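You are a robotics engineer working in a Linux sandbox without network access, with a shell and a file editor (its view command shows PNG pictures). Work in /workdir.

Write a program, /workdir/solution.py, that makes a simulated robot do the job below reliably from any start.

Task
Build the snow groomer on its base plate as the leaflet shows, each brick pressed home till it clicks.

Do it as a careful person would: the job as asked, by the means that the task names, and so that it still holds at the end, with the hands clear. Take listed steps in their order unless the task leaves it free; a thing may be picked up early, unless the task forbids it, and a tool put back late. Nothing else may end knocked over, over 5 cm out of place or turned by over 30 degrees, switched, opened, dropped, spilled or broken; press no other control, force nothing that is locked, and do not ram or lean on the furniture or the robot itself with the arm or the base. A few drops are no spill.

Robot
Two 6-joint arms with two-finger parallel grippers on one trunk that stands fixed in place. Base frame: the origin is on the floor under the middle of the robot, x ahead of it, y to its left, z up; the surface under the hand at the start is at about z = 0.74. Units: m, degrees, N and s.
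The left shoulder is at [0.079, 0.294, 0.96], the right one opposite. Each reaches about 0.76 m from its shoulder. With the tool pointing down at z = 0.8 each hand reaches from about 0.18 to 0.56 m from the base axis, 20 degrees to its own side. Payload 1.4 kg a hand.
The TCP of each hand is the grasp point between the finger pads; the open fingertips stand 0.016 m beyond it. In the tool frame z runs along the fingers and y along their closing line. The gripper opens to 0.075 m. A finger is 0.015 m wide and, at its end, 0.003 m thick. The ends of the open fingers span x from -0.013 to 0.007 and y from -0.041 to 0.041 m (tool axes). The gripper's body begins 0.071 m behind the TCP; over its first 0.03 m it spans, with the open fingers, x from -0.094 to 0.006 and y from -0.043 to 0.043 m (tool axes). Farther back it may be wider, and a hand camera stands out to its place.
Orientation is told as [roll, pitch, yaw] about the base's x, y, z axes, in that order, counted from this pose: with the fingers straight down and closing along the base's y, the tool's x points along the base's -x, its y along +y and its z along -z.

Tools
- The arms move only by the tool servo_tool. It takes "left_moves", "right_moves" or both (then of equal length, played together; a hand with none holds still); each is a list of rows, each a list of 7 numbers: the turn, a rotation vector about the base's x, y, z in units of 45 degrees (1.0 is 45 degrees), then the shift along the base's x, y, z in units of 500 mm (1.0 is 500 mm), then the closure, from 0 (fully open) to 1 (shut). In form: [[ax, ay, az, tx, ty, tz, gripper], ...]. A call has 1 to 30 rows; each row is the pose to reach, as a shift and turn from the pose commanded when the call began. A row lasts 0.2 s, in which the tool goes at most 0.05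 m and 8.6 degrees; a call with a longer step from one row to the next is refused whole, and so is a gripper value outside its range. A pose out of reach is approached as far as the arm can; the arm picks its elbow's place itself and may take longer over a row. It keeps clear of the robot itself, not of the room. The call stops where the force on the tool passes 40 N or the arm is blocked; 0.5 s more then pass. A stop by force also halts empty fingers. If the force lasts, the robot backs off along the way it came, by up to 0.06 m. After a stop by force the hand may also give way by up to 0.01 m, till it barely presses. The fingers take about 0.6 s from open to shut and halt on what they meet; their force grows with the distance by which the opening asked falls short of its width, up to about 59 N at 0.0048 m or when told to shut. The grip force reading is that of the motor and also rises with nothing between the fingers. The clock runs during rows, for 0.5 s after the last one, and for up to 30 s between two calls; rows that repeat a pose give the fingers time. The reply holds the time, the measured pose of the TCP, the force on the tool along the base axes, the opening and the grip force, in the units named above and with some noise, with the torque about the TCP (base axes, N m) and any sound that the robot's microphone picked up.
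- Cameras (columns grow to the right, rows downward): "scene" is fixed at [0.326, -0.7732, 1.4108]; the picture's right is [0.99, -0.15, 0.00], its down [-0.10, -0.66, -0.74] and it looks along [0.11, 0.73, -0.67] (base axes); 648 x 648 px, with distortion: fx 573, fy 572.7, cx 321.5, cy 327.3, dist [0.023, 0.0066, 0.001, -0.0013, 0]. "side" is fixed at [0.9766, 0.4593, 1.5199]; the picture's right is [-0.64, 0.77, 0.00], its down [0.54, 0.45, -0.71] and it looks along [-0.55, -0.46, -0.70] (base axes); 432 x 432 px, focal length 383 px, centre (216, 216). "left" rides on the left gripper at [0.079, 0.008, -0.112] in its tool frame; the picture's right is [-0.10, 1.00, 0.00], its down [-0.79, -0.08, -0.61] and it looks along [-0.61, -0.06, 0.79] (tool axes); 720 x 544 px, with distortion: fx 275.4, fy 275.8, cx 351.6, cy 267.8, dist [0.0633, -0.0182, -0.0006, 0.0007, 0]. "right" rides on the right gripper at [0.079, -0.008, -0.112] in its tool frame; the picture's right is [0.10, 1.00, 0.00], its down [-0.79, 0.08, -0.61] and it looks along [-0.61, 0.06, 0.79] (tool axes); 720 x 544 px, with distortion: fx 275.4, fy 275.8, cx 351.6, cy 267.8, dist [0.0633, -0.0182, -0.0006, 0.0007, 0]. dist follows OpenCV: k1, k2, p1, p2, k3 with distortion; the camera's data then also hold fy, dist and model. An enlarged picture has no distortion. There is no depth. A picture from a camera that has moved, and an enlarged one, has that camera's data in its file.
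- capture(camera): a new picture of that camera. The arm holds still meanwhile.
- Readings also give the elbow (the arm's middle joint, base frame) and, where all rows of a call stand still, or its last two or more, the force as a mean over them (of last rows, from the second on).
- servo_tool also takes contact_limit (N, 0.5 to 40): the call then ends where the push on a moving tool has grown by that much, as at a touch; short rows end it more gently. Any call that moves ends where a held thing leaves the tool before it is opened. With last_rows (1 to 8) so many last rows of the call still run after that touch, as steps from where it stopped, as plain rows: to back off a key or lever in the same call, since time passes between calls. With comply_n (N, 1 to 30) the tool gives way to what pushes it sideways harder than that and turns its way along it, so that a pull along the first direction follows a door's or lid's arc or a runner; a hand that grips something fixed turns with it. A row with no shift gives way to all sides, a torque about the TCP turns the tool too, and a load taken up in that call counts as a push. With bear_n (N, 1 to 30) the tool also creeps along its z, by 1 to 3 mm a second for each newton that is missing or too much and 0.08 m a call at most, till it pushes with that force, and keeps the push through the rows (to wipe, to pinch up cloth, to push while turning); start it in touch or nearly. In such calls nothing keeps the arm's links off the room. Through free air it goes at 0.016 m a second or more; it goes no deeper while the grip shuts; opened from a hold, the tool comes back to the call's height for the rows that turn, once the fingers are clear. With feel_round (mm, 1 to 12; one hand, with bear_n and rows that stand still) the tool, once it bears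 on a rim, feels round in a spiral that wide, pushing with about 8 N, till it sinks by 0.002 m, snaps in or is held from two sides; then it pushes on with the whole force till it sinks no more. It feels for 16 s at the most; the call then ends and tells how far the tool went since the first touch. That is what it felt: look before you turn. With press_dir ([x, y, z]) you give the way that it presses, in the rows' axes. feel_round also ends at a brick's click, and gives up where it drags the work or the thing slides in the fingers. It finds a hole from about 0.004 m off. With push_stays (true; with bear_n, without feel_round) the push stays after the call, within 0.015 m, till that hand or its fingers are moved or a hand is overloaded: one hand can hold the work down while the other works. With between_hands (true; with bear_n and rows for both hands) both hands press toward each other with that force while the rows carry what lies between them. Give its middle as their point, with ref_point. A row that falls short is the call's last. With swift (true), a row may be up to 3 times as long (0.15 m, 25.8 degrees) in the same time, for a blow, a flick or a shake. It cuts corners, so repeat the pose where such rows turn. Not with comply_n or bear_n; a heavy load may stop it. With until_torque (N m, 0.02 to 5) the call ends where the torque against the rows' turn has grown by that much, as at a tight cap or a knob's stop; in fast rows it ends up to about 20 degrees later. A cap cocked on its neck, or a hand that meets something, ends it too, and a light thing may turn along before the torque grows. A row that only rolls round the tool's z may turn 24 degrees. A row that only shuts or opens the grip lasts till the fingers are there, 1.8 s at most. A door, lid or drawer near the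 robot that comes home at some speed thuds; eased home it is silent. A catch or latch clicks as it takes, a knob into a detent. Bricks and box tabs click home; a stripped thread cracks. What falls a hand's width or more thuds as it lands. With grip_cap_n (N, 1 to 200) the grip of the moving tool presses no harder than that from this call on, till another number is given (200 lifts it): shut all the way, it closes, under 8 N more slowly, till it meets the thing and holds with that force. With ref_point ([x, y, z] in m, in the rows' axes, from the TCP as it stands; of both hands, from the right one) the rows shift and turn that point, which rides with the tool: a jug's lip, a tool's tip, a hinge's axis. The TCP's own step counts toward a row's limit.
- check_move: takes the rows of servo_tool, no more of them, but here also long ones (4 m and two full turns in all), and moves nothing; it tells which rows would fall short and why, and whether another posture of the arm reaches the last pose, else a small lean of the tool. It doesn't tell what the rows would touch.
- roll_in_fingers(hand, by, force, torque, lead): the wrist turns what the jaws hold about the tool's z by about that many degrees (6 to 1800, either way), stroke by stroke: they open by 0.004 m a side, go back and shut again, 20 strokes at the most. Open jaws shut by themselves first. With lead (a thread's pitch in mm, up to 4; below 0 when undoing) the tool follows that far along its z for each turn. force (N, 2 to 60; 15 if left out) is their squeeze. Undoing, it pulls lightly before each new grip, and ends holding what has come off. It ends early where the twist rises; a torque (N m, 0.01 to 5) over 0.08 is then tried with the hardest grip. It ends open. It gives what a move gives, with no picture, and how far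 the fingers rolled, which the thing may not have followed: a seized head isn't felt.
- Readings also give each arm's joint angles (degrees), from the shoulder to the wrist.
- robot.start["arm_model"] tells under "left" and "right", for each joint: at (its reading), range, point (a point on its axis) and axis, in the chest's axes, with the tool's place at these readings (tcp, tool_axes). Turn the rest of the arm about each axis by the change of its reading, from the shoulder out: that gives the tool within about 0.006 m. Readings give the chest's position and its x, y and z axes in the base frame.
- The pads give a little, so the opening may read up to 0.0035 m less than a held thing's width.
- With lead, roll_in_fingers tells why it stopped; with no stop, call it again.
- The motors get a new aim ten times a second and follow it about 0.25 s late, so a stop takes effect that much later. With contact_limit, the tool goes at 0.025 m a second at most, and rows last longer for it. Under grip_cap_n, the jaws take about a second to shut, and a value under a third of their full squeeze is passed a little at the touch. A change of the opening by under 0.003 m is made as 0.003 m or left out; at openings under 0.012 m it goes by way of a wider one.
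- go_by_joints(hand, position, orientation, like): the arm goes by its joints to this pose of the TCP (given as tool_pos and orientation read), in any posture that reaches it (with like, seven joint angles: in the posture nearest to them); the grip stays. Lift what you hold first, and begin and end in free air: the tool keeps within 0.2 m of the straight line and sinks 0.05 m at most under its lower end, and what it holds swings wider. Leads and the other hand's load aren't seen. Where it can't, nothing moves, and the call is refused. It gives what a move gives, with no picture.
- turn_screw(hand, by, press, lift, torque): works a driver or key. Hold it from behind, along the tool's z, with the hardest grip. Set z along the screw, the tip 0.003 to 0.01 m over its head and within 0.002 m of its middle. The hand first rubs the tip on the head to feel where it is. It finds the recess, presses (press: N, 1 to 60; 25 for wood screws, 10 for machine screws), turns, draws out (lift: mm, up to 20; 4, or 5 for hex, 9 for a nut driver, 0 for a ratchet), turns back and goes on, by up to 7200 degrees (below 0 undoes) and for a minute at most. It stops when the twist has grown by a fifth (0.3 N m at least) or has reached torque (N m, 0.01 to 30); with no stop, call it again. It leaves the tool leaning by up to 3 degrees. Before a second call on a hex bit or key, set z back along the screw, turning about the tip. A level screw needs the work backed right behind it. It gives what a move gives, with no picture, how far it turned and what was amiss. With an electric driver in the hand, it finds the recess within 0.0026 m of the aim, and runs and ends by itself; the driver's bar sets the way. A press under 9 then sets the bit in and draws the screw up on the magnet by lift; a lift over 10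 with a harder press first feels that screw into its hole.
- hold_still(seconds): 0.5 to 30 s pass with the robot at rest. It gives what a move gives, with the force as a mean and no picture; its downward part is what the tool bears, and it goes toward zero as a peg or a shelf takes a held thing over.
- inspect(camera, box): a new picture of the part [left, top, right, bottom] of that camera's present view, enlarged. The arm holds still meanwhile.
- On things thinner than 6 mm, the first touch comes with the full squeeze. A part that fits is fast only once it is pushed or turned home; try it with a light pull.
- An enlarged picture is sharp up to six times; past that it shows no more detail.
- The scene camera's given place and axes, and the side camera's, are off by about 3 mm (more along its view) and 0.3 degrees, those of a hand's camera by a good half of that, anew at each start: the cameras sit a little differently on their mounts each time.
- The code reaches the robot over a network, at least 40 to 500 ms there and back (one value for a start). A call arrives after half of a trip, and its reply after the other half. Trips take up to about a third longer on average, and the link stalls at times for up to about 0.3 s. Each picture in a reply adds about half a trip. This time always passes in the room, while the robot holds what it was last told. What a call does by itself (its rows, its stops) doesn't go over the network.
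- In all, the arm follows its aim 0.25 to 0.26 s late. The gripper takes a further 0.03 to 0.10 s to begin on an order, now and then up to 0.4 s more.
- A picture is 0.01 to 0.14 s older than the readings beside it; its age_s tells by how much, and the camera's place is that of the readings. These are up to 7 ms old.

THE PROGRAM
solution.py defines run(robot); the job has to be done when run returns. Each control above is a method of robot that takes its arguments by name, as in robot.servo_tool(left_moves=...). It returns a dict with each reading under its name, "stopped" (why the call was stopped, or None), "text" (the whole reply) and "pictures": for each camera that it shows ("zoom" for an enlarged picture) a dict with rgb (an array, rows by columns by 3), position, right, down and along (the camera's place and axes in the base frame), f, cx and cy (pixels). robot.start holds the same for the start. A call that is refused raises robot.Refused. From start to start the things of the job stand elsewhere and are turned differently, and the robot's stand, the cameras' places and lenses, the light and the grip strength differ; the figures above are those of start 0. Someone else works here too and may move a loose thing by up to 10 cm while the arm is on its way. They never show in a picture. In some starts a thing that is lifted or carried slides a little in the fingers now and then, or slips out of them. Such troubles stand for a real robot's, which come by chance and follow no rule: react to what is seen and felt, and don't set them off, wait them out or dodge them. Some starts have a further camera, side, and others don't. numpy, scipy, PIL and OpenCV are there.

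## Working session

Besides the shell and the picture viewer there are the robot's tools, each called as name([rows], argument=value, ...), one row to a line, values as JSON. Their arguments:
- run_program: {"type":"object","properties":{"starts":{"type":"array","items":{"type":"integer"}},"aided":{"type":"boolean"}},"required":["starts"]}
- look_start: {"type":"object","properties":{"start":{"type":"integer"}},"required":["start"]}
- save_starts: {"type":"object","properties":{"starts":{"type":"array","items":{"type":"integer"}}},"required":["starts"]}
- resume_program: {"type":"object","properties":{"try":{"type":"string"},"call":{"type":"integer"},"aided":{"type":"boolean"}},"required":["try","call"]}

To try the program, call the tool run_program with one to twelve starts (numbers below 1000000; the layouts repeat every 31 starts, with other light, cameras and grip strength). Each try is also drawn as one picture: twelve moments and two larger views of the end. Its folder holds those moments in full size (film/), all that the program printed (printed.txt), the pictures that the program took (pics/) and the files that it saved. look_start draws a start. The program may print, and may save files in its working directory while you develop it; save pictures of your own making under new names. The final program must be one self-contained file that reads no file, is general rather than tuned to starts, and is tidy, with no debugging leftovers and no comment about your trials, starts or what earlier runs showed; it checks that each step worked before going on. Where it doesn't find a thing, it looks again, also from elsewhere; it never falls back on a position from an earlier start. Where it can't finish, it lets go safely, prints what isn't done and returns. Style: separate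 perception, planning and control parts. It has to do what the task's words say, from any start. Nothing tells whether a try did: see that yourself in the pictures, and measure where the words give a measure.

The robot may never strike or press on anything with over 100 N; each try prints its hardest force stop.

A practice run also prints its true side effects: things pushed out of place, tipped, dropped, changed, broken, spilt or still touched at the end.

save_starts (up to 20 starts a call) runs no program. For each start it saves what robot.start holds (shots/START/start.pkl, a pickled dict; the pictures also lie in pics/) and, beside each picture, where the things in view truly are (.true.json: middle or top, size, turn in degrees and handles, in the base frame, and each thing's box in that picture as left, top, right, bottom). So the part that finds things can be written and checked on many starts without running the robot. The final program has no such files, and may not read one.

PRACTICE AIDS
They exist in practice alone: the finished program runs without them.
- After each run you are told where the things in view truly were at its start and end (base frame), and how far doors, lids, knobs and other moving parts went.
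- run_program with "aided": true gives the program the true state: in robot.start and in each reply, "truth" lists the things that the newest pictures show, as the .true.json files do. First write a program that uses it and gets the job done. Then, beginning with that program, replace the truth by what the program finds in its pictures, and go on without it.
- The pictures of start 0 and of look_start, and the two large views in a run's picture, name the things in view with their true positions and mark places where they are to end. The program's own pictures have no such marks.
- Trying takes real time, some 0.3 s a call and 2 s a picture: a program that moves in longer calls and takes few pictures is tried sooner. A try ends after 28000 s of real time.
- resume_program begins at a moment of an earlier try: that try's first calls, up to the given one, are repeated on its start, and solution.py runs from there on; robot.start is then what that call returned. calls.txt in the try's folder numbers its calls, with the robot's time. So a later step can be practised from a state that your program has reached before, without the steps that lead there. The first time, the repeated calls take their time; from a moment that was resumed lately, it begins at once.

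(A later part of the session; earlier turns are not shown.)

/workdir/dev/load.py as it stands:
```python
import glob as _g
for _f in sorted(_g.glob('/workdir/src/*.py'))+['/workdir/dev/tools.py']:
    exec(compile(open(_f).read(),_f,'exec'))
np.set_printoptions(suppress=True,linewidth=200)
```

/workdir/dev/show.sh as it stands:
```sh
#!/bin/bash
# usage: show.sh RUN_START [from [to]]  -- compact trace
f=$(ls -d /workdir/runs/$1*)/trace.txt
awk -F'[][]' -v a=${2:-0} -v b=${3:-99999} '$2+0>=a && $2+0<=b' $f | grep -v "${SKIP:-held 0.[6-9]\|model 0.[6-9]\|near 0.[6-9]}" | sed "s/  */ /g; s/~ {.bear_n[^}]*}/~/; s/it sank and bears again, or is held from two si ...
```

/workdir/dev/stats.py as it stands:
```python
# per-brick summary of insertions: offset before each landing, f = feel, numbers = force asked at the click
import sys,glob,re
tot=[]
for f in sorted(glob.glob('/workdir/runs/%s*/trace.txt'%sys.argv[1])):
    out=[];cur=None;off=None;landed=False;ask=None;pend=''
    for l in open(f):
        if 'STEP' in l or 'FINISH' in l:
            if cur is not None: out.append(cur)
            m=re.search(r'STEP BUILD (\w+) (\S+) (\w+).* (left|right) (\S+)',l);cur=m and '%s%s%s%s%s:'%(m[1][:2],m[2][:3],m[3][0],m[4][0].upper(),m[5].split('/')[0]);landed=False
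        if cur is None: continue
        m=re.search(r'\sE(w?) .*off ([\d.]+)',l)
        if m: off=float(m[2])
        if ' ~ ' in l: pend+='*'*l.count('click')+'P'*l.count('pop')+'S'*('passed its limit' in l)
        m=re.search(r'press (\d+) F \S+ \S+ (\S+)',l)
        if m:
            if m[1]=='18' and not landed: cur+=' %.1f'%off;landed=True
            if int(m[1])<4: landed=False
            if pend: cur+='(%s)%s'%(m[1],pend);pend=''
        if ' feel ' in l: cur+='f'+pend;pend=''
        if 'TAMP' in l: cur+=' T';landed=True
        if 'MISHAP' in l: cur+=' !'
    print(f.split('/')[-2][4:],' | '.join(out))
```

run_program(starts=[100,101,102,103,104,105,106,107,108,109,116,117])

```text
start 100: the program ran to its end; ended at 4494 s after 1963 calls; force stops 2, the hardest at 48 N; side effects: groomer on the floor; groomer on the floor; groomer on the floor; groomer on the floor; groomer on the floor; groomer on the floor; picture: runs/025_start100/film.png
truly, at the start (base frame, m): light blue base plate middle [0.62, -0.016, 0.745], turned 21.0 degrees; yellow two-by-four sloped brick middle [0.651, -0.49, 0.752], turned 132.0 degrees; grey two-by-four brick middle [0.57, 0.192, 0.752], turned -87.0 degrees; black two-by-two sloped brick middle [0.443, -0.422, 0.752], turned 159.0 degrees; black two-by-two sloped brick middle [0.533, -0.376, 0.752], turned 19.0 degrees; black two-by-four brick middle [0.636, -0.289, 0.752], turned 19.0 degrees; black two-by-four brick middle [0.441, 0.185, 0.752], turned 61.0 degrees; red two-by-six brick middle [0.544, 0.305, 0.752], turned 132.0 degrees; yellow one-by-two brick middle [0.473, -0.109, 0.752], turned -94.0 degrees; yellow one-by-two brick middle [0.428, 0.28, 0.752], turned -166.0 degrees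; red two-by-six brick middle [0.527, -0.484, 0.752], turned 65.0 degrees; white two-by-four brick middle [0.416, 0.046, 0.752], turned -8.0 degrees; red two-by-four sloped brick middle [0.452, -0.274, 0.752], turned -118.0 degrees; red two-by-four building plate middle [0.592, -0.176, 0.745], turned 110.0 degrees; orange round brick middle [0.501, 0.388, 0.752], turned -84.0 degrees; grey round brick middle [0.62, 0.14, 0.752], turned -165.0 degrees
truly, at the end (base frame, m): light blue base plate middle [0.246, -0.62, 0.025], turned 161.0 degrees; red two-by-six brick middle [0.544, 0.305, 0.752], turned 132.0 degrees; yellow one-by-two brick middle [0.55, -0.291, 0.752], turned -15.0 degrees; yellow one-by-two brick middle [0.428, 0.28, 0.752], turned -166.0 degrees; red two-by-six brick middle [0.527, -0.484, 0.752], turned 65.0 degrees; white two-by-four brick middle [0.416, 0.046, 0.752], turned -8.0 degrees; red two-by-four sloped brick middle [0.452, -0.274, 0.752], turned -118.0 degrees; red two-by-four building plate middle [0.451, -0.588, 0.745], turned 30.0 degrees; orange round brick middle [0.501, 0.388, 0.752], turned -84.0 degrees; grey round brick middle [0.62, 0.14, 0.752], turned -165.0 degrees
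the black 2x2 slope doesn't show in the right hand as it should
the base plate isn't where it was
the base plate isn't where it was
the base plate isn't where it was
the base plate isn't where it was
the base plate isn't where it was
the base plate isn't where it was
the base plate isn't where it was
the base plate isn't where it was
the base plate isn't where it was
the base plate isn't where it was
the base plate isn't where it was
the base plate isn't where it was
the base plate isn't where it was
the base plate isn't where it was
the base plate isn't where it was
the base plate isn't where it was
not done: the yellow 1x2 brick of step 5
not done: the yellow 1x2 brick of step 5
not done: the red 2x6 brick of step 5
not done: the red 2x6 brick of step 6
not done: the white 2x4 brick of step 7
not done: the red 2x4 plate of step 8
not done: the red 2x4 slope of step 8
not done: the grey round brick of step 9
not done: the orange round brick of step 9
not done: 1 of the bricks on the plate didn't click

start 101: the program ran to its end; ended at 1079 s after 623 calls; force stops 2, the hardest at 43 N; side effects: none; picture: runs/025_start101/film.png
truly, at the start (base frame, m): light blue base plate middle [0.596, -0.054, 0.745], turned -100.0 degrees; yellow two-by-four sloped brick middle [0.425, 0.142, 0.752], turned 99.0 degrees; grey two-by-four brick middle [0.579, 0.157, 0.752], turned 48.0 degrees; black two-by-two sloped brick middle [0.614, -0.318, 0.752], turned -79.0 degrees; black two-by-two sloped brick middle [0.372, -0.055, 0.752], turned 126.0 degrees; black two-by-four brick middle [0.408, -0.388, 0.752], turned 59.0 degrees; black two-by-four brick middle [0.446, -0.068, 0.752], turned -62.0 degrees; red two-by-six brick middle [0.414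, 0.343, 0.752], turned 76.0 degrees; yellow one-by-two brick middle [0.657, 0.314, 0.752], turned 106.0 degrees; yellow one-by-two brick middle [0.371, 0.239, 0.752], turned -126.0 degrees; red two-by-six brick middle [0.577, -0.209, 0.752], turned 180.0 degrees; white two-by-four brick middle [0.399, 0.031, 0.752], turned -168.0 degrees; red two-by-four sloped brick middle [0.551, -0.504, 0.752], turned 29.0 degrees; red two-by-four building plate middle [0.528, -0.355, 0.745], turned -66.0 degrees; orange round brick middle [0.493, 0.223, 0.752], turned 169.0 degrees; grey round brick middle [0.372, 0.187, 0.752], turned 170.0 degrees
truly, at the end (base frame, m): light blue base plate middle [0.456, -0.202, 0.745], turned -105.0 degrees; yellow two-by-four sloped brick middle [0.431, -0.295, 0.758], turned -105.0 degrees; grey two-by-four brick middle [0.478, -0.125, 0.758], turned -15.0 degrees; black two-by-two sloped brick middle [0.413, -0.24, 0.778], turned -105.0 degrees; black two-by-two sloped brick middle [0.413, -0.24, 0.758], turned -105.0 degrees; black two-by-four brick middle [0.408, -0.388, 0.752], turned 59.0 degrees; black two-by-four brick middle [0.451, -0.491, 0.752], turned -90.0 degrees; red two-by-six brick middle [0.414, 0.343, 0.752], turned 76.0 degrees; yellow one-by-two brick middle [0.657, 0.314, 0.752], turned 106.0 degrees; yellow one-by-two brick middle [0.371, 0.239, 0.752], turned -126.0 degrees; red two-by-six brick middle [0.61, -0.433, 0.752], turned 165.0 degrees; white two-by-four brick middle [0.399, 0.031, 0.752], turned -168.0 degrees; red two-by-four sloped brick middle [0.551, -0.504, 0.752], turned 29.0 degrees; red two-by-four building plate middle [0.528, -0.355, 0.745], turned -66.0 degrees; orange round brick middle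 [0.493, 0.223, 0.752], turned 169.0 degrees; grey round brick middle [0.372, 0.187, 0.752], turned 170.0 degrees
the black 2x4 brick isn't where it was
the black 2x2 slope isn't in its seat
the black 2x2 slope touches something on its way in
no way on is seen
no way on is seen
not done: the black 2x2 slope of step 3
not done: the black 2x4 brick of step 4
not done: the black 2x4 brick of step 4
not done: the yellow 1x2 brick of step 5
not done: the yellow 1x2 brick of step 5
not done: the red 2x6 brick of step 5
not done: the red 2x6 brick of step 6
not done: the white 2x4 brick of step 7
not done: the red 2x4 plate of step 8
not done: the red 2x4 slope of step 8
not done: the grey round brick of step 9
not done: the orange round brick of step 9

start 102: the program ran to its end; ended at 2082 s after 1052 calls; force stops 41, the hardest at 47 N; side effects: none; picture: runs/025_start102/film.png
truly, at the start (base frame, m): light blue base plate middle [0.571, -0.113, 0.745], turned 98.0 degrees; yellow two-by-four sloped brick middle [0.55, -0.308, 0.752], turned -15.0 degrees; grey two-by-four brick middle [0.519, 0.051, 0.752], turned -179.0 degrees; black two-by-two sloped brick middle [0.352, -0.379, 0.752], turned -82.0 degrees; black two-by-two sloped brick middle [0.551, -0.447, 0.752], turned 51.0 degrees; black two-by-four brick middle [0.429, -0.502, 0.752], turned 58.0 degrees; black two-by-four brick middle [0.52, 0.143, 0.752], turned -52.0 degrees; red two-by-six brick middle [0.496, 0.334, 0.752], turned 133.0 degrees; yellow one-by-two brick middle [0.404, 0.347, 0.752], turned 15.0 degrees; yellow one-by-two brick middle [0.364, 0.199, 0.752], turned -119.0 degrees; red two-by-six brick middle [0.412, -0.02, 0.752], turned -143.0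 degrees; white two-by-four brick middle [0.343, -0.231, 0.752], turned 172.0 degrees; red two-by-four sloped brick middle [0.374, -0.158, 0.752], turned 0.0 degrees; red two-by-four building plate middle [0.454, -0.23, 0.745], turned -98.0 degrees; orange round brick middle [0.405, 0.125, 0.752], turned 66.0 degrees; grey round brick middle [0.452, 0.217, 0.752], turned -140.0 degrees
truly, at the end (base frame, m): light blue base plate middle [0.431, -0.146, 0.745], turned 111.0 degrees; yellow two-by-four sloped brick middle [0.46, -0.22, 0.758], turned -69.0 degrees; grey two-by-four brick middle [0.403, -0.071, 0.758], turned -159.0 degrees; black two-by-two sloped brick middle [0.413, -0.187, 0.758], turned -69.0 degrees; black two-by-two sloped brick middle [0.473, -0.164, 0.758], turned -69.0 degrees; black two-by-four brick middle [0.396, -0.142, 0.758], turned 111.0 degrees; black two-by-four brick middle [0.456, -0.119, 0.758], turned -69.0 degrees; red two-by-six brick middle [0.42, -0.116, 0.777], turned -159.0 degrees; yellow one-by-two brick middle [0.47, -0.157, 0.777], turned 21.0 degrees; yellow one-by-two brick middle [0.41, -0.18, 0.777], turned -159.0 degrees; red two-by-six brick middle [0.431, -0.146, 0.777], turned -159.0 degrees; white two-by-four brick middle [0.432, -0.146, 0.796], turned -159.0 degrees; red two-by-four sloped brick middle [0.42, -0.116, 0.797], turned 111.0 degrees; red two-by-four building plate middle [0.432, -0.146, 0.809], turned -159.0 degrees; orange round brick middle [0.431, -0.146, 0.822], turned 21.0 degrees; grey round brick middle [0.4, -0.132, 0.816], turned 149.0 degrees
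not done: 2 of the bricks on the plate didn't click

start 103: the simulator could not run this start; take another

start 104: the program ran to its end; ended at 1068 s after 592 calls; force stops 0; side effects: none; picture: runs/025_start104/film.png
truly, at the start (base frame, m): light blue base plate middle [0.466, 0.049, 0.745], turned -138.0 degrees; yellow two-by-four sloped brick middle [0.573, -0.266, 0.752], turned 90.0 degrees; grey two-by-four brick middle [0.389, 0.559, 0.752], turned 90.0 degrees; black two-by-two sloped brick middle [0.665, -0.284, 0.752], turned -12.0 degrees; black two-by-two sloped brick middle [0.466, -0.212, 0.752], turned -175.0 degrees; black two-by-four brick middle [0.443, -0.403, 0.752], turned -30.0 degrees; black two-by-four brick middle [0.503, 0.435, 0.752], turned 50.0 degrees; red two-by-six brick middle [0.374, 0.391, 0.752], turned -96.0 degrees; yellow one-by-two brick middle [0.622, 0.27, 0.752], turned -19.0 degrees; yellow one-by-two brick middle [0.554, 0.336, 0.752], turned -112.0 degrees; red two-by-six brick middle [0.389, -0.175, 0.752], turned -89.0 degrees; white two-by-four brick middle [0.643, 0.144, 0.752], turned -80.0 degrees; red two-by-four sloped brick middle [0.435, -0.297, 0.752], turned 100.0 degrees; red two-by-four building plate middle [0.578, -0.153, 0.745], turned 150.0 degrees; orange round brick middle [0.389, 0.216, 0.752], turned 108.0 degrees; grey round brick middle [0.458, 0.271, 0.752], turned 160.0 degrees
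truly, at the end (base frame, m): light blue base plate middle [0.473, 0.043, 0.745], turned -136.0 degrees; yellow two-by-four sloped brick middle [0.416, -0.012, 0.758], turned -136.0 degrees; grey two-by-four brick middle [0.531, 0.098, 0.758], turned -46.0 degrees; black two-by-two sloped brick middle [0.472, -0.002, 0.758], turned -136.0 degrees; black two-by-two sloped brick middle [0.428, 0.044, 0.758], turned -136.0 degrees; black two-by-four brick middle [0.507, 0.031, 0.758], turned 44.0 degrees; black two-by-four brick middle [0.463, 0.077, 0.758], turned 44.0 degrees; red two-by-six brick middle [0.473, 0.043, 0.777], turned 134.0 degrees; yellow one-by-two brick middle [0.478, 0.003, 0.777], turned -46.0 degrees; yellow one-by-two brick middle [0.434, 0.05, 0.777], turned 134.0 degrees; red two-by-six brick middle [0.497, 0.065, 0.777], turned 134.0 degrees; white two-by-four brick middle [0.473, 0.043, 0.797], turned -46.0 degrees; red two-by-four sloped brick middle [0.497, 0.065, 0.797], turned 44.0 degrees; red two-by-four building plate middle [0.473, 0.043, 0.809], turned -46.0 degrees; orange round brick middle [0.473, 0.043, 0.822], turned 134.0 degrees; grey round brick middle [0.474, 0.077, 0.816], turned 42.0 degrees

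start 105: the program ran to its end; ended at 1220 s after 602 calls; force stops 2, the hardest at 47 N; side effects: none; picture: runs/025_start105/film.png
truly, at the start (base frame, m): light blue base plate middle [0.552, -0.203, 0.745], turned 29.0 degrees; yellow two-by-four sloped brick middle [0.392, -0.027, 0.752], turned 98.0 degrees; grey two-by-four brick middle [0.534, 0.192, 0.752], turned 88.0 degrees; black two-by-two sloped brick middle [0.406, -0.435, 0.752], turned -12.0 degrees; black two-by-two sloped brick middle [0.441, -0.365, 0.752], turned -101.0 degrees; black two-by-four brick middle [0.563, -0.407, 0.752], turned 18.0 degrees; black two-by-four brick middle [0.387, 0.055, 0.752], turned -89.0 degrees; red two-by-six brick middle [0.438, 0.245, 0.752], turned -28.0 degrees; yellow one-by-two brick middle [0.304, 0.262, 0.752], turned 129.0 degrees; yellow one-by-two brick middle [0.521, -0.042, 0.752], turned 2.0 degrees; red two-by-six brick middle [0.382, -0.531, 0.752], turned 87.0 degrees; white two-by-four brick middle [0.415, 0.138, 0.752], turned 57.0 degrees; red two-by-four sloped brick middle [0.375, -0.292, 0.752], turned 11.0 degrees; red two-by-four building plate middle [0.504, -0.487, 0.745], turned 3.0 degrees; orange round brick middle [0.326, -0.197, 0.752], turned -93.0 degrees; grey round brick middle [0.454, 0.072, 0.752], turned 8.0 degrees
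truly, at the end (base frame, m): light blue base plate middle [0.474, -0.225, 0.745], turned 90.0 degrees; yellow two-by-four sloped brick middle [0.474, -0.305, 0.758], turned -90.0 degrees; grey two-by-four brick middle [0.474, -0.145, 0.758], turned 180.0 degrees; black two-by-two sloped brick middle [0.506, -0.257, 0.758], turned -90.0 degrees; black two-by-two sloped brick middle [0.442, -0.257, 0.758], turned -90.0 degrees; black two-by-four brick middle [0.506, -0.209, 0.758], turned 90.0 degrees; black two-by-four brick middle [0.442, -0.209, 0.758], turned -90.0 degrees; red two-by-six brick middle [0.438, 0.245, 0.752], turned -28.0 degrees; yellow one-by-two brick middle [0.304, 0.262, 0.752], turned 129.0 degrees; yellow one-by-two brick middle [0.442, -0.249, 0.777], turned 180.0 degrees; red two-by-six brick middle [0.382, -0.531, 0.752], turned 87.0 degrees; white two-by-four brick middle [0.415, 0.138, 0.752], turned 57.0 degrees; red two-by-four sloped brick middle [0.375, -0.292, 0.752], turned 11.0 degrees; red two-by-four building plate middle [0.504, -0.487, 0.745], turned 3.0 degrees; orange round brick middle [0.326, -0.197, 0.752], turned -93.0 degrees; grey round brick middle [0.454, 0.072, 0.752], turned 8.0 degrees
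no way on is seen
no way on is seen
not done: the yellow 1x2 brick of step 5
not done: the red 2x6 brick of step 5
not done: the red 2x6 brick of step 6
not done: the white 2x4 brick of step 7
not done: the red 2x4 plate of step 8
not done: the red 2x4 slope of step 8
not done: the grey round brick of step 9
not done: the orange round brick of step 9

start 106: the simulator could not run this start; take another

start 107: the program ran to its end; ended at 1334 s after 637 calls; force stops 1, the hardest at 47 N; side effects: none; picture: runs/025_start107/film.png
truly, at the start (base frame, m): light blue base plate middle [0.487, -0.054, 0.745], turned 96.0 degrees; yellow two-by-four sloped brick middle [0.36, -0.115, 0.752], turned -121.0 degrees; grey two-by-four brick middle [0.473, 0.374, 0.752], turned 98.0 degrees; black two-by-two sloped brick middle [0.442, -0.33, 0.752], turned -83.0 degrees; black two-by-two sloped brick middle [0.553, -0.314, 0.752], turned -10.0 degrees; black two-by-four brick middle [0.639, -0.132, 0.752], turned 60.0 degrees; black two-by-four brick middle [0.622, 0.157, 0.752], turned -89.0 degrees; red two-by-six brick middle [0.582, 0.338, 0.752], turned 125.0 degrees; yellow one-by-two brick middle [0.416, 0.45, 0.752], turned 2.0 degrees; yellow one-by-two brick middle [0.545, 0.149, 0.752], turned 156.0 degrees; red two-by-six brick middle [0.601, 0.035, 0.752], turned -86.0 degrees; white two-by-four brick middle [0.398, 0.114, 0.752], turned -36.0 degrees; red two-by-four sloped brick middle [0.442, -0.223, 0.752], turned 25.0 degrees; red two-by-four building plate middle [0.457, -0.457, 0.745], turned 128.0 degrees; orange round brick middle [0.388, 0.374, 0.752], turned -176.0 degrees; grey round brick middle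 [0.444, 0.294, 0.752], turned 72.0 degrees
truly, at the end (base frame, m): light blue base plate middle [0.434, -0.064, 0.745], turned 92.0 degrees; yellow two-by-four sloped brick middle [0.437, -0.144, 0.758], turned -88.0 degrees; grey two-by-four brick middle [0.432, 0.016, 0.758], turned 2.0 degrees; black two-by-two sloped brick middle [0.404, -0.097, 0.758], turned -88.0 degrees; black two-by-two sloped brick middle [0.467, -0.095, 0.758], turned -88.0 degrees; black two-by-four brick middle [0.402, -0.049, 0.758], turned -88.0 degrees; black two-by-four brick middle [0.466, -0.047, 0.758], turned -88.0 degrees; red two-by-six brick middle [0.582, 0.338, 0.752], turned 125.0 degrees; yellow one-by-two brick middle [0.403, -0.089, 0.777], turned -179.0 degrees; yellow one-by-two brick middle [0.386, -0.248, 0.748], turned 53.0 degrees; red two-by-six brick middle [0.601, 0.035, 0.752], turned -86.0 degrees; white two-by-four brick middle [0.398, 0.114, 0.752], turned -36.0 degrees; red two-by-four sloped brick middle [0.442, -0.223, 0.752], turned 25.0 degrees; red two-by-four building plate middle [0.457, -0.457, 0.745], turned 128.0 degrees; orange round brick middle [0.388, 0.374, 0.752], turned -176.0 degrees; grey round brick middle [0.444, 0.294, 0.752], turned 72.0 degrees
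the yellow 2x4 slope isn't where it was
no way on is seen
the yellow 1x2 brick slipped out of the left hand
no way on is seen
no way on is seen
not done: the yellow 1x2 brick of step 5
not done: the red 2x6 brick of step 5
not done: the red 2x6 brick of step 6
not done: the white 2x4 brick of step 7
not done: the red 2x4 plate of step 8
not done: the red 2x4 slope of step 8
not done: the grey round brick of step 9
not done: the orange round brick of step 9

start 108: the program ran to its end; ended at 1879 s after 948 calls; force stops 11, the hardest at 46 N; side effects: none; picture: runs/025_start108/film.png
truly, at the start (base frame, m): light blue base plate middle [0.549, -0.213, 0.745], turned -179.0 degrees; yellow two-by-four sloped brick middle [0.382, -0.242, 0.752], turned 24.0 degrees; grey two-by-four brick middle [0.396, 0.064, 0.752], turned -138.0 degrees; black two-by-two sloped brick middle [0.425, -0.53, 0.752], turned -14.0 degrees; black two-by-two sloped brick middle [0.453, -0.456, 0.752], turned -157.0 degrees; black two-by-four brick middle [0.342, -0.46, 0.752], turned 7.0 degrees; black two-by-four brick middle [0.501, 0.337, 0.752], turned -22.0 degrees; red two-by-six brick middle [0.562, 0.229, 0.752], turned -98.0 degrees; yellow one-by-two brick middle [0.409, 0.282, 0.752], turned -93.0 degrees; yellow one-by-two brick middle [0.429, -0.026, 0.752], turned 75.0 degrees; red two-by-six brick middle [0.382, -0.352, 0.752], turned -100.0 degrees; white two-by-four brick middle [0.548, 0.056, 0.752], turned 135.0 degrees; red two-by-four sloped brick middle [0.487, -0.385, 0.752], turned -137.0 degrees; red two-by-four building plate middle [0.521, -0.096, 0.745], turned 163.0 degrees; orange round brick middle [0.386, -0.119,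 0.752], turned 93.0 degrees; grey round brick middle [0.315, -0.114, 0.752], turned 52.0 degrees
truly, at the end (base frame, m): light blue base plate middle [0.422, 0.027, 0.745], turned -131.0 degrees; yellow two-by-four sloped brick middle [0.369, -0.033, 0.758], turned -131.0 degrees; black two-by-two sloped brick middle [0.425, -0.018, 0.758], turned -131.0 degrees; black two-by-two sloped brick middle [0.377, 0.024, 0.758], turned -131.0 degrees; black two-by-four brick middle [0.409, 0.06, 0.758], turned 49.0 degrees; black two-by-four brick middle [0.457, 0.018, 0.758], turned 49.0 degrees; red two-by-six brick middle [0.443, 0.051, 0.781], turned -41.0 degrees; yellow one-by-two brick middle [0.431, -0.012, 0.777], turned -41.0 degrees; yellow one-by-two brick middle [0.382, 0.03, 0.777], turned 139.0 degrees; red two-by-six brick middle [0.422, 0.027, 0.777], turned -41.0 degrees; white two-by-four brick middle [0.53, 0.16, 0.756], turned -65.0 degrees; red two-by-four sloped brick middle [0.487, -0.385, 0.752], turned -137.0 degrees; red two-by-four building plate middle [0.521, -0.096, 0.745], turned 163.0 degrees; orange round brick middle [0.382, -0.117, 0.752], turned 93.0 degrees; grey round brick middle [0.315, -0.114, 0.752], turned 52.0 degrees
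the red 2x6 brick isn't where it was
the left hand shut at 41 mm instead of 32 mm
the left hand touched something on its way down
the red 2x6 brick isn't where it was
the red 2x6 brick isn't where it was
the base plate isn't where it was
the white 2x4 brick isn't where it was
no way on is seen
no way on is seen
not done: the white 2x4 brick of step 7
not done: the red 2x4 plate of step 8
not done: the red 2x4 slope of step 8
not done: the grey round brick of step 9
not done: the orange round brick of step 9

start 109: the program ran to its end; ended at 1248 s after 683 calls; force stops 3, the hardest at 45 N; side effects: none; picture: runs/025_start109/film.png
truly, at the start (base frame, m): light blue base plate middle [0.571, -0.23, 0.745], turned -9.0 degrees; yellow two-by-four sloped brick middle [0.515, -0.376, 0.752], turned -128.0 degrees; grey two-by-four brick middle [0.461, 0.307, 0.752], turned -38.0 degrees; black two-by-two sloped brick middle [0.651, -0.519, 0.752], turned 58.0 degrees; black two-by-two sloped brick middle [0.628, -0.371, 0.752], turned 15.0 degrees; black two-by-four brick middle [0.388, -0.275, 0.752], turned 123.0 degrees; black two-by-four brick middle [0.44, 0.085, 0.752], turned -91.0 degrees; red two-by-six brick middle [0.649, 0.219, 0.752], turned 6.0 degrees; yellow one-by-two brick middle [0.385, -0.104, 0.752], turned -7.0 degrees; yellow one-by-two brick middle [0.477, -0.014, 0.752], turned 179.0 degrees; red two-by-six brick middle [0.438, -0.517, 0.752], turned 78.0 degrees; white two-by-four brick middle [0.595, 0.053, 0.752], turned -58.0 degrees; red two-by-four sloped brick middle [0.525, -0.494, 0.752], turned 109.0 degrees; red two-by-four building plate middle [0.39, -0.169, 0.745], turned 49.0 degrees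; orange round brick middle [0.45, 0.182, 0.752], turned -119.0 degrees; grey round brick middle [0.506, -0.051, 0.752], turned -22.0 degrees
truly, at the end (base frame, m): light blue base plate middle [0.484, -0.228, 0.745], turned -57.0 degrees; yellow two-by-four sloped brick middle [0.528, -0.295, 0.758], turned -57.0 degrees; grey two-by-four brick middle [0.441, -0.161, 0.758], turned -147.0 degrees; black two-by-two sloped brick middle [0.529, -0.237, 0.758], turned -57.0 degrees; black two-by-two sloped brick middle [0.475, -0.272, 0.758], turned -57.0 degrees; black two-by-four brick middle [0.449, -0.232, 0.758], turned 123.0 degrees; black two-by-four brick middle [0.502, -0.197, 0.758], turned 123.0 degrees; red two-by-six brick middle [0.467, -0.201, 0.777], turned 33.0 degrees; yellow one-by-two brick middle [0.47, -0.265, 0.777], turned -147.0 degrees; yellow one-by-two brick middle [0.524, -0.23, 0.777], turned 33.0 degrees; red two-by-six brick middle [0.484, -0.228, 0.777], turned -147.0 degrees; white two-by-four brick middle [0.484, -0.228, 0.797], turned 33.0 degrees; red two-by-four sloped brick middle [0.467, -0.201, 0.797], turned 123.0 degrees; red two-by-four building plate middle [0.484, -0.228, 0.809], turned 33.0 degrees; orange round brick middle [0.484, -0.228, 0.822], turned -147.0 degrees; grey round brick middle [0.451, -0.221, 0.816], turned 165.0 degrees
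the yellow 2x4 slope isn't where it was

start 116: the program ran to its end; ended at 1522 s after 694 calls; force stops 3, the hardest at 42 N; side effects: none; picture: runs/025_start116/film.png
truly, at the start (base frame, m): light blue base plate middle [0.624, -0.035, 0.745], turned -12.0 degrees; yellow two-by-four sloped brick middle [0.515, -0.231, 0.752], turned 69.0 degrees; grey two-by-four brick middle [0.379, 0.128, 0.752], turned -66.0 degrees; black two-by-two sloped brick middle [0.767, -0.316, 0.752], turned -1.0 degrees; black two-by-two sloped brick middle [0.443, -0.189, 0.752], turned -1.0 degrees; black two-by-four brick middle [0.434, -0.47, 0.752], turned -106.0 degrees; black two-by-four brick middle [0.451, -0.042, 0.752], turned -145.0 degrees; red two-by-six brick middle [0.561, 0.23, 0.752], turned 78.0 degrees; yellow one-by-two brick middle [0.372, 0.375, 0.752], turned -60.0 degrees; yellow one-by-two brick middle [0.471, 0.126, 0.752], turned -110.0 degrees; red two-by-six brick middle [0.59, -0.195, 0.752], turned 81.0 degrees; white two-by-four brick middle [0.38, 0.038, 0.752], turned -81.0 degrees; red two-by-four sloped brick middle [0.546, -0.345, 0.752], turned -43.0 degrees; red two-by-four building plate middle [0.592, -0.482, 0.745], turned 76.0 degrees; orange round brick middle [0.499, 0.398, 0.752], turned 103.0 degrees; grey round brick middle [0.446, 0.072, 0.752], turned 150.0 degrees
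truly, at the end (base frame, m): light blue base plate middle [0.504, 0.211, 0.745], turned -75.0 degrees; yellow two-by-four sloped brick middle [0.524, 0.133, 0.758], turned -75.0 degrees; grey two-by-four brick middle [0.484, 0.288, 0.758], turned 15.0 degrees; black two-by-two sloped brick middle [0.543, 0.188, 0.758], turned -75.0 degrees; black two-by-two sloped brick middle [0.481, 0.172, 0.758], turned -75.0 degrees; black two-by-four brick middle [0.531, 0.234, 0.758], turned -75.0 degrees; black two-by-four brick middle [0.469, 0.218, 0.758], turned -75.0 degrees; red two-by-six brick middle [0.504, 0.211, 0.777], turned 15.0 degrees; yellow one-by-two brick middle [0.479, 0.179, 0.777], turned -166.0 degrees; yellow one-by-two brick middle [0.54, 0.195, 0.777], turned 15.0 degrees; red two-by-six brick middle [0.496, 0.242, 0.777], turned -165.0 degrees; white two-by-four brick middle [0.504, 0.211, 0.797], turned 15.0 degrees; red two-by-four sloped brick middle [0.496, 0.242, 0.796], turned 105.0 degrees; red two-by-four building plate middle [0.504, 0.211, 0.809], turned 15.0 degrees; orange round brick middle [0.504, 0.211, 0.822], turned 14.0 degrees; grey round brick middle [0.474, 0.228, 0.816], turned -5.0 degrees

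start 117: the program ran to its end; ended at 383 s after 145 calls; force stops 0; side effects: none; picture: runs/025_start117/film.png
truly, at the start (base frame, m): light blue base plate middle [0.594, -0.045, 0.745], turned -24.0 degrees; yellow two-by-four sloped brick middle [0.768, -0.321, 0.752], turned -123.0 degrees; grey two-by-four brick middle [0.446, 0.242, 0.752], turned -102.0 degrees; black two-by-two sloped brick middle [0.501, -0.258, 0.752], turned -58.0 degrees; black two-by-two sloped brick middle [0.563, -0.177, 0.752], turned 180.0 degrees; black two-by-four brick middle [0.637, -0.257, 0.752], turned 49.0 degrees; black two-by-four brick middle [0.398, 0.107, 0.752], turned -98.0 degrees; red two-by-six brick middle [0.69, 0.315, 0.752], turned -140.0 degrees; yellow one-by-two brick middle [0.481, 0.086, 0.752], turned -158.0 degrees; yellow one-by-two brick middle [0.657, 0.222, 0.752], turned 120.0 degrees; red two-by-six brick middle [0.426, -0.042, 0.752], turned -62.0 degrees; white two-by-four brick middle [0.506, 0.21, 0.752], turned -93.0 degrees; red two-by-four sloped brick middle [0.469, -0.192, 0.752], turned -88.0 degrees; red two-by-four building plate middle [0.437, -0.444, 0.745], turned 14.0 degrees; orange round brick middle [0.538, 0.331, 0.752], turned -60.0 degrees; grey round brick middle [0.41, 0.357, 0.752], turned 41.0 degrees
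truly, at the end (base frame, m): light blue base plate middle [0.511, 0.183, 0.745], turned -89.0 degrees; yellow two-by-four sloped brick middle [0.768, -0.321, 0.752], turned -123.0 degrees; grey two-by-four brick middle [0.51, 0.263, 0.758], turned -179.0 degrees; black two-by-two sloped brick middle [0.501, -0.258, 0.752], turned -58.0 degrees; black two-by-two sloped brick middle [0.563, -0.177, 0.752], turned 180.0 degrees; black two-by-four brick middle [0.637, -0.257, 0.752], turned 49.0 degrees; black two-by-four brick middle [0.398, 0.107, 0.752], turned -98.0 degrees; red two-by-six brick middle [0.69, 0.315, 0.752], turned -140.0 degrees; yellow one-by-two brick middle [0.572, 0.411, 0.752], turned -180.0 degrees; yellow one-by-two brick middle [0.657, 0.222, 0.752], turned 120.0 degrees; red two-by-six brick middle [0.426, -0.042, 0.752], turned -62.0 degrees; white two-by-four brick middle [0.551, 0.47, 0.752], turned -60.0 degrees; red two-by-four sloped brick middle [0.469, -0.192, 0.752], turned -88.0 degrees; red two-by-four building plate middle [0.437, -0.444, 0.745], turned 14.0 degrees; orange round brick middle [0.538, 0.331, 0.752], turned -60.0 degrees; grey round brick middle [0.41, 0.357, 0.752], turned 41.0 degrees
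no way on is seen
no way on is seen
not done: the yellow 2x4 slope of step 2
not done: the black 2x2 slope of step 3
not done: the black 2x2 slope of step 3
not done: the black 2x4 brick of step 4
not done: the black 2x4 brick of step 4
not done: the yellow 1x2 brick of step 5
not done: the yellow 1x2 brick of step 5
not done: the red 2x6 brick of step 5
not done: the red 2x6 brick of step 6
not done: the white 2x4 brick of step 7
not done: the red 2x4 plate of step 8
not done: the red 2x4 slope of step 8
not done: the grey round brick of step 9
not done: the orange round brick of step 9
```

```bash
cd /workdir; export OMP_NUM_THREADS=1; awk 'NR%6==1' /tmp/mon.txt | head -30; pkill -f "while true; do echo" ; grep -H "END\|FINISH" runs/025*/trace.txt | cut -c6-140; python3 dev/stats.py 025
```

```text
02:56:39 Mem: 3984 337 3436 13 434 3646 procs 1 load 0.32
03:25:08 Mem: 3984 3290 530 13 386 694 procs 19 load 2.11
03:37:08 Mem: 3984 3010 655 13 549 973 procs 17 load 3.03
03:49:08 Mem: 3984 1322 2391 13 502 2662 procs 7 load 0.92
04:01:08 Mem: 3984 707 3168 13 341 3277 procs 3 load 0.27
04:13:09 Mem: 3984 713 3264 13 239 3271 procs 3 load 0.13
04:25:09 Mem: 3984 318 3721 13 138 3666 procs 1 load 0.00
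025_start100/trace.txt:[1963] FINISH built 6 home 5 t=4494 plate 465.6 -116.0 739.9 0.0 0.0 89.3
025_start100/trace.txt:[1963] END cpu 621 MB 531
025_start101/trace.txt:[623] FINISH built 3 home 3 t=1079 plate 453.2 -204.1 740.7 -0.0 -0.0 -105.2
025_start101/trace.txt:[623] END cpu 273 MB 578
025_start102/trace.txt:[1052] FINISH built 15 home 13 t=2082 plate 434.3 -147.1 741.0 0.0 0.0 -69.5
025_start102/trace.txt:[1052] END cpu 448 MB 472
025_start104/trace.txt:[592] FINISH built 15 home 15 t=1068 plate 473.9 41.0 741.3 -0.0 -0.0 -136.7
025_start104/trace.txt:[592] END cpu 288 MB 516
025_start105/trace.txt:[602] FINISH built 7 home 7 t=1220 plate 474.1 -226.1 738.0 -0.0 -0.0 -90.3
025_start105/trace.txt:[602] END cpu 250 MB 473
025_start107/trace.txt:[637] FINISH built 7 home 7 t=1333 plate 434.5 -66.5 740.7 0.0 0.0 -88.4
025_start107/trace.txt:[637] END cpu 278 MB 505
025_start108/trace.txt:[948] FINISH built 10 home 10 t=1879 plate 421.3 27.2 739.4 -0.0 -0.0 -131.4
025_start108/trace.txt:[948] END cpu 413 MB 524
025_start109/trace.txt:[683] FINISH built 15 home 15 t=1248 plate 483.3 -227.3 739.7 0.0 0.0 -56.8
025_start109/trace.txt:[683] END cpu 316 MB 520
025_start116/trace.txt:[694] FINISH built 15 home 15 t=1522 plate 504.4 211.0 740.3 0.0 0.0 -75.8
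025_start116/trace.txt:[694] END cpu 320 MB 499
025_start117/trace.txt:[145] FINISH built 1 home 1 t=383 plate 509.9 182.8 740.8 0.0 0.0 -89.7
025_start117/trace.txt:[145] END cpu 155 MB 504
start100 gr2x4bR0: 0.9(30)* | ye2x4sR10: 0.9(30)* | bl2x2sR10: ! | bl2x2sR10: 1.0f* | bl2x2sR-10: 0.3(36)* | bl2x4bR0: 0.9(30)* | bl2x4bR0: 1.1f(46)S T(46)S T ! T ! T ! T ! T ! T ! T ! T ! T ! T ! T ! T ! T ! T ! T ! T !
start101 gr2x4bR20: 0.5(30)* | ye2x4sR-10: 0.9(18)* | bl2x2sR0: 2.4f(46)S T ! | bl2x2sR0: ! | bl2x2sR-10:(2)**P*S(2)P ! !
start102 gr2x4bL20: 0.9f(46)S T(30)* | ye2x4sR10: 1.0f(46)S T(30)* | bl2x2sR0: 0.2(18)* | bl2x2sR-10: 0.7(18)* | bl2x4bR0: 0.4(30)* | bl2x4bR0: 0.2(18)* | ye1x2bR0: 1.0(18)* | ye1x2bR0: 0.9(18)* | re2x6bR0: 1.1f* | re2x6bR0: 0.6(36)* | wh2x4bR0: 0.9(30)* | re2x4pR0: 1.0(9)*f*PPP(46)S T(46)S T(46)S T(46)S T(46)S T(46)S T(46)S T(46)S T(46)S T(46)S T(46)S T(46)S T(46)S T(46)S T(46)S T(46)S T(46)S T(46)S T(46)S | re2x4sR0: 0.1(30)*(46)S | grroubR0: 1.0(18)*(46)S(2)P | orroubR20: 0.8(18)*P*(46)S T(46)S T(18)*(46)S T(46)S T(46)S T(46)S T(46)S T(46)S T(46)S T(46)S T(46)S T(46)S T(46)S T(46)S T(46)S T(46)S T(46)S T(46)S
start103 
start104 gr2x4bL10: 0.7(30)* | ye2x4sR10: 0.4(30)* | bl2x2sR20: 0.6(18)* | bl2x2sL0: 0.9f* | bl2x4bL0: 0.7(18)* | bl2x4bR30: 0.8(9)*fP(2)* | ye1x2bL0: 1.1f* | ye1x2bL20: 0.5(18)* | re2x6bL10: 0.7(30)* | re2x6bL10: 0.7(30)* | wh2x4bL0: 1.1(36)* | re2x4pL-10: 1.1(36)* | re2x4sL20: 0.9(30)* | grroubL0: 0.8(18)* | orroubL0: 0.4(18)*
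start105 gr2x4bR0: 0.7(30)* | ye2x4sR0: 1.6f(46)S T(46)*S | bl2x2sR0: 1.4f* | bl2x2sR0: 1.9f 0.8f 0.6f* | bl2x4bR10: 0.1(30)* | bl2x4bR10: 0.5(30)* | ye1x2bR-10: 0.4(18)* ! !
start106 
start107 gr2x4bL0: 1.0(30)* | ye2x4sR0: ! ! | ye2x4sR-10: 2.0f 1.0f 3.8f 1.2(18)* | bl2x2sR0: 1.0(9)*f*P | bl2x2sR10: 1.7f* | bl2x4bR0: 1.0f(46)S T(2)* | bl2x4bL20: 0.6(30)* | ye1x2bL20: 0.7f 0.8f*
start108 gr2x4bR20: 0.7f(46)S T(30)* | ye2x4sR0: 0.6f(46)S T(46)*S | bl2x2sR0: 0.2(30)* | bl2x2sR0: 0.8(18)* | bl2x4bR0: 0.5f(30)* | bl2x4bR0: 0.7f(18)P(36)*(46)S T(46)S T(46)S T(46)S T(46)S T(46)S T(46)S T(2)* | ye1x2bR0: 0.8f* | ye1x2bR0: 0.8(18)* | re2x6bR0: 1.5f(46)S T(18)* | re2x6bR0: ! | re2x6bR0: ! | re2x6bR10: ! | re2x6bR10: ! | re2x6bL0:
start109 gr2x4bR0: 1.1f(46)*S(2)*P | ye2x4sR0: ! | ye2x4sR10: 1.0(30)* | bl2x2sR0: 0.5f* | bl2x2sR0: 0.9f* | bl2x4bR0: 0.8(30)* | bl2x4bR20: 0.8(36)* | ye1x2bR0: 1.1(18)* | ye1x2bR10: 0.9f 0.1f* | re2x6bR0: 0.6(46)S T(18)* | re2x6bR0: 0.9(30)* | wh2x4bR0: 0.5(30)* | re2x4pR0: 0.5(30)* | re2x4sR20: 0.3(46)*S | grroubR0: 1.1f 0.7f* | orroubR0: 0.7(18)*
start116 gr2x4bL0: 0.6(30)* | ye2x4sL0: 0.9f* | bl2x2sL0: 0.8f*P(18)* | bl2x2sL0: 0.9ff(46)S T(18)* | bl2x4bL0: 0.4(30)* | bl2x4bL0: 0.7(30)* | ye1x2bL0: 0.6(18)* | ye1x2bL0: 0.9f*(2)P T(2)* | re2x6bL0: 0.9f* | re2x6bL0: 1.0(30)* | wh2x4bL0: 0.2(30)* | re2x4pL0: 0.9f(30)* | re2x4sL0: 0.9f(36)S(46)S T(30)* | grroubL0: 0.9(18)* | orroubL0: 0.6(18)*(2)P T(2)*
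start117 gr2x4bL0: 0.9(30)* ! !
```

```bash
cd /workdir; head -12 /tmp/mon.txt; ls runs/025_start103 runs/025_start106 2>&1 | head -20; tail -2 runs/025_start103/trace.txt runs/025_start106/trace.txt | cut -c1-200; for s in 117 105; do echo == $s; grep -h "CAL" runs/025_start$s/trace.txt | cut -c1-200; done; W=150 dev/show.sh 025_start117 120 150; W=150 dev/show.sh 025_start105 500 610
```

```text
02:56:39 Mem: 3984 337 3436 13 434 3646 procs 1 load 0.32
02:58:39 Mem: 3984 3249 435 13 524 735 procs 25 load 9.86
03:05:19 Mem: 3984 3902 84 13 42 83 procs 24 load 27.33
03:13:21 Mem: 3984 3900 84 13 43 84 procs 22 load 25.84
03:21:08 Mem: 3984 3556 473 13 156 427 procs 21 load 5.92
03:23:08 Mem: 3984 3376 494 13 336 607 procs 20 load 2.56
03:25:08 Mem: 3984 3290 530 13 386 694 procs 19 load 2.11
03:27:08 Mem: 3984 3297 488 13 423 686 procs 19 load 1.36
03:29:08 Mem: 3984 3297 462 13 450 687 procs 19 load 1.82
03:31:08 Mem: 3984 3297 443 13 471 687 procs 19 load 2.33
03:33:08 Mem: 3984 3299 402 13 510 684 procs 19 load 2.23
03:35:08 Mem: 3984 3312 371 13 530 671 procs 19 load 3.35
runs/025_start103:
pics
printed.txt
solution.py
trace.txt

runs/025_start106:
pics
printed.txt
solution.py
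trace.txt
== 117
[52] CAL right [-0.1, -0.2, 0.2, -4.7, 0.5, 1.3, 0.6, 0.1, 0.7] [0.1, -0.1, -0.9, -0.9, -0.2, -0.2, 0.1, -0.4, 0.2] tips True table 0.7408
[52] CAL left [-0.1, -0.2, 0.6, -0.2, 0.3, -2.1, 0.6, -0.1, 0.6] [1.3, -3.1, 1.6, 1.7, -4.0, -2.0, -0.1, 0.4, -0.2] tips True table 0.7408
== 105
[52] CAL right [0.0, -0.3, 0.5, 1.6, 1.0, 1.7, 0.4, 0.1, 0.6] [0.9, -2.0, -0.9, 1.6, 0.5, 0.3, -0.2, -0.1, -0.1] tips True table 0.7380
[52] CAL left [-0.4, -0.1, 0.6, 3.3, -2.3, 2.0, 0.7, -0.3, 0.6] [0.4, 1.3, -0.5, -3.0, 1.0, 0.5, 0.1, 0.0, 0.1] tips True table 0.7380
[121] shut 30.6 0.6 -0.1 -0.0 -0.1 0.1 -0.2
[126] Ew -0.9 0.4 27.8 0.7 -0.1 0.6 off 1.27 s 0.74 0.84 F -0.1 0.2 1.3
[128] E -1.3 -1.7 4.8 -0.3 -0.1 -0.2 off 2.17 s 0.74 0.82 F 3.2 0.0 -1.0
[130] E -0.4 0.7 6.6 0.1 -0.1 -0.3 off 0.90 s 0.74 0.82 F -3.8 0.8 -0.6
[132] press 18 F 1.8 0.4 17.8 T 0.01 -0.01 -0.03
[133] ~ {} heard: click
[133] press 30 F 1.3 0.4 26.0 T 0.03 0.01 0.05
[134] press 2 F 1.8 1.2 3.1 T -0.04 -0.25 0.03
[137] DONE short 0 q [ 4. 59. 55. 66. 90. 6.]
[140] MISHAP no way on is seen
[142] found | missing 0
[144] MISHAP no way on is seen
[145] FINISH built 1 home 1 t=383 plate 509.9 182.8 740.8 0.0 0.0 -89.7
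[145] END cpu 155 MB 504
[500] found | missing 1
[502] found | missing 1
[506] found | missing 1
[508] found | missing 1
[510] found | missing 1
[513] found | missing 1
[515] found | missing 1
[517] found | missing 1
[521] found | missing 1
[523] found | missing 1
[526] found | missing 1
[529] found | missing 1
[532] found | missing 1
[534] found | missing 1
[539] found | missing 1
[541] found | missing 1
[543] found | missing 1
[543] MISHAP no way on is seen
[546] found | missing 1
[550] found | missing 1
[552] found | missing 1
[553] found | missing 1
[555] found | missing 1
[557] found | missing 1
[559] found | missing 1
[564] found | missing 1
[566] found | missing 1
[568] found | missing 1
[572] found | missing 1
[574] found | missing 1
[577] found | missing 1
[580] found | missing 1
[582] found | missing 1
[584] found | missing 1
[589] found | missing 1
[591] found | missing 1
[593] found | missing 1
[596] found | missing 1
[599] found | missing 1
[601] found | missing 1
[601] MISHAP no way on is seen
[602] FINISH built 7 home 7 t=1220 plate 474.1 -226.1 738.0 -0.0 -0.0 -90.3
[602] END cpu 250 MB 473tail: option used in invalid context -- 2
```

```bash
cd /workdir; cat dev/pics.py; cat dev/tools.py; grep -h "CAL" runs/025_start101/trace.txt | cut -c1-200; W=220 dev/show.sh 025_start105 0 110 | grep found; ls runs/025_start105/pics | head -8
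```

```text
import sys
exec(open('/workdir/dev/load.py').read()); import pickle; exec(open('/workdir/dev/logs.py').read())
L=load_log(sys.argv[1]); ims=[]
for i in map(int,sys.argv[2:]):
    while not (L[i][0] in('capture','inspect') and L[i][2].get('pictures')): i+=1
    c=list(L[i][2]['pictures'])[0]
    im=cv2.imread(pic_path(L,i,c)); im=cv2.resize(im,(440,332)); cv2.putText(im,str(i),(5,25),0,0.8,(0,255,255),2); ims.append(im)
while len(ims)%3: ims.append(0*ims[0])
cv2.imwrite('/tmp/m.png',np.vstack([np.hstack(ims[i:i+3]) for i in range(0,len(ims),3)]))
# dev-only helpers, appended to experiments
import pickle
NAMES={'light blue base plate':BASE_PLATE,'yellow two-by-four sloped brick':YELLOW_SLOPE,'grey two-by-four brick':GREY_2X4,'black two-by-two sloped brick':BLACK_SLOPE,'black two-by-four brick':BLACK_2X4,'red two-by-six brick':RED_2X6,'yellow one-by-two brick':YELLOW_1X2,'white two-by-four brick':WHITE_2X4,'red two-by-four sloped brick':RED_SLOPE,'red two-by-four building plate':RED_PLATE,'orange round brick':ORANGE_ROUND,'grey round brick':GREY_ROUND}
def true_pose(t):
    s=NAMES[t['name']]
    yaw=np.radians(t['yaw'])+(0 if s.form=='slope' or s is BASE_PLATE else np.pi/2)
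    return s,upright(*t['centre'][:2],t['foot_top_z'][0],yaw)
def overlay(view,items,others=(),k=2,crop=None):
    im=cv2.resize(view.rgb[:,:,::-1],None,fx=k,fy=k,interpolation=cv2.INTER_CUBIC)
    im=(255*(im/255.)**.7).astype(np.uint8);allp=[]
    for i,(parts,pose) in enumerate(items):
        oth=list(others)+[(s,p2@p) for j,(pp,p2) in enumerate(items) if j!=i for s,p in pp]
        e=Edges(view,parts,pose,oth)
        u=(view.project(apply(pose,e.points))+.5)*k-.5;allp.append(u)
        for x in u: cv2.circle(im,tuple(np.round(x*8).astype(int)),6,[(0,255,0),(255,0,255),(0,255,255)][i%3],-1,cv2.LINE_AA,3)
    if crop is not None and len(allp[-1]):
        c=allp[-1].mean(0).astype(int);im=cv2.getRectSubPix(im,crop,(float(c[0]),float(c[1])))
    return im
def fmt(T): return np.r_[T[:3,3]*1e3,np.degrees(rotvec(T))].round(2).tolist()
LOG=[]
_init=Link.__init__
def _start(self,robot):
    _init(self,robot);LOG.append(('start',{},dict(robot.start)))
Link.__init__=_start
_call=Link.call
def _logged(self,name,**a):
    r=_call(self,name,**a)
    extra=[x for x in r['text'].split('\n') if not x.startswith(('left_','right_','chest','time_s','right joints','left joints','taken','stops so far','stopped in')) and 'has an f, cx' not in x]
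    if extra or r['stopped']: print('   [%d]'%len(LOG),(r['stopped'] or '').split('hand): ')[-1].split('; the comm')[0],*extra)
    LOG.append((name,a,{k:v for k,v in r.items()}))
    return r
Link.call=_logged
def save_log(): pickle.dump(LOG,open('log.pkl','wb'))
def tool_pose(p,yaw,pitch=0,roll=0): return frame(p,Rotation.from_euler('xyz',[roll,pitch,yaw],degrees=True).as_matrix()@TOOL_DOWN)
def truths(link):
    t=link.readings['truth'];t=t['things'] if isinstance(t,dict) else t
    return [true_pose(x) for x in t]
[56] CAL right [0.2, 0.6, 0.7, 9.5, -2.4, -1.6, 0.8, 0.0, 0.3] [1.5, -1.0, -2.4, -4.3, -7.8, -3.7, -0.3, -0.4, -0.1] tips True table 0.7407
[56] CAL left [-0.1, -0.2, 0.5, 1.3, 0.6, -3.2, 0.5, -0.1, 0.7] [0.3, 0.3, 4.4, -1.6, -3.6, -1.6, 0.1, 0.3, 0.1] tips True table 0.7407
[25] found red 2x4 slope 0.79/-0.6, yellow 2x4 slope 0.78/-0.5, orange round 0.80/-0.4, yellow 1x2 0.69/-0.5, red 2x4 plate 0.78/-0.9, black 2x2 slope 0.74/-1.4, black 2x2 slope 0.60/-1.3, red 2x6 0.85/-0.9, white 2x4 0.
[52] found red 2x6 0.78/-0.2, white 2x4 0.74/0.1, white 2x4 0.65/-0.3, white 2x4 0.73/-1.3, grey round 0.61/-0.5 | missing 1
[55] found | missing 1
[59] found | missing 1
[61] found | missing 1
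[62] found | missing 1
[65] found | missing 1
[67] found | missing 1
[69] found | missing 1
[74] found | missing 1
[76] found | missing 1
[78] found | missing 1
[82] found | missing 1
[84] found | missing 1
[87] found | missing 1
[90] found | missing 1
[92] found | missing 1
[94] found | missing 1
[99] found | missing 1
[101] found | missing 1
[103] found | missing 1
[106] found | missing 1
[109] found | missing 1
000_left.json
000_left.png
000_right.json
000_right.png
000_scene.json
000_scene.png
000_side.json
000_side.png
```

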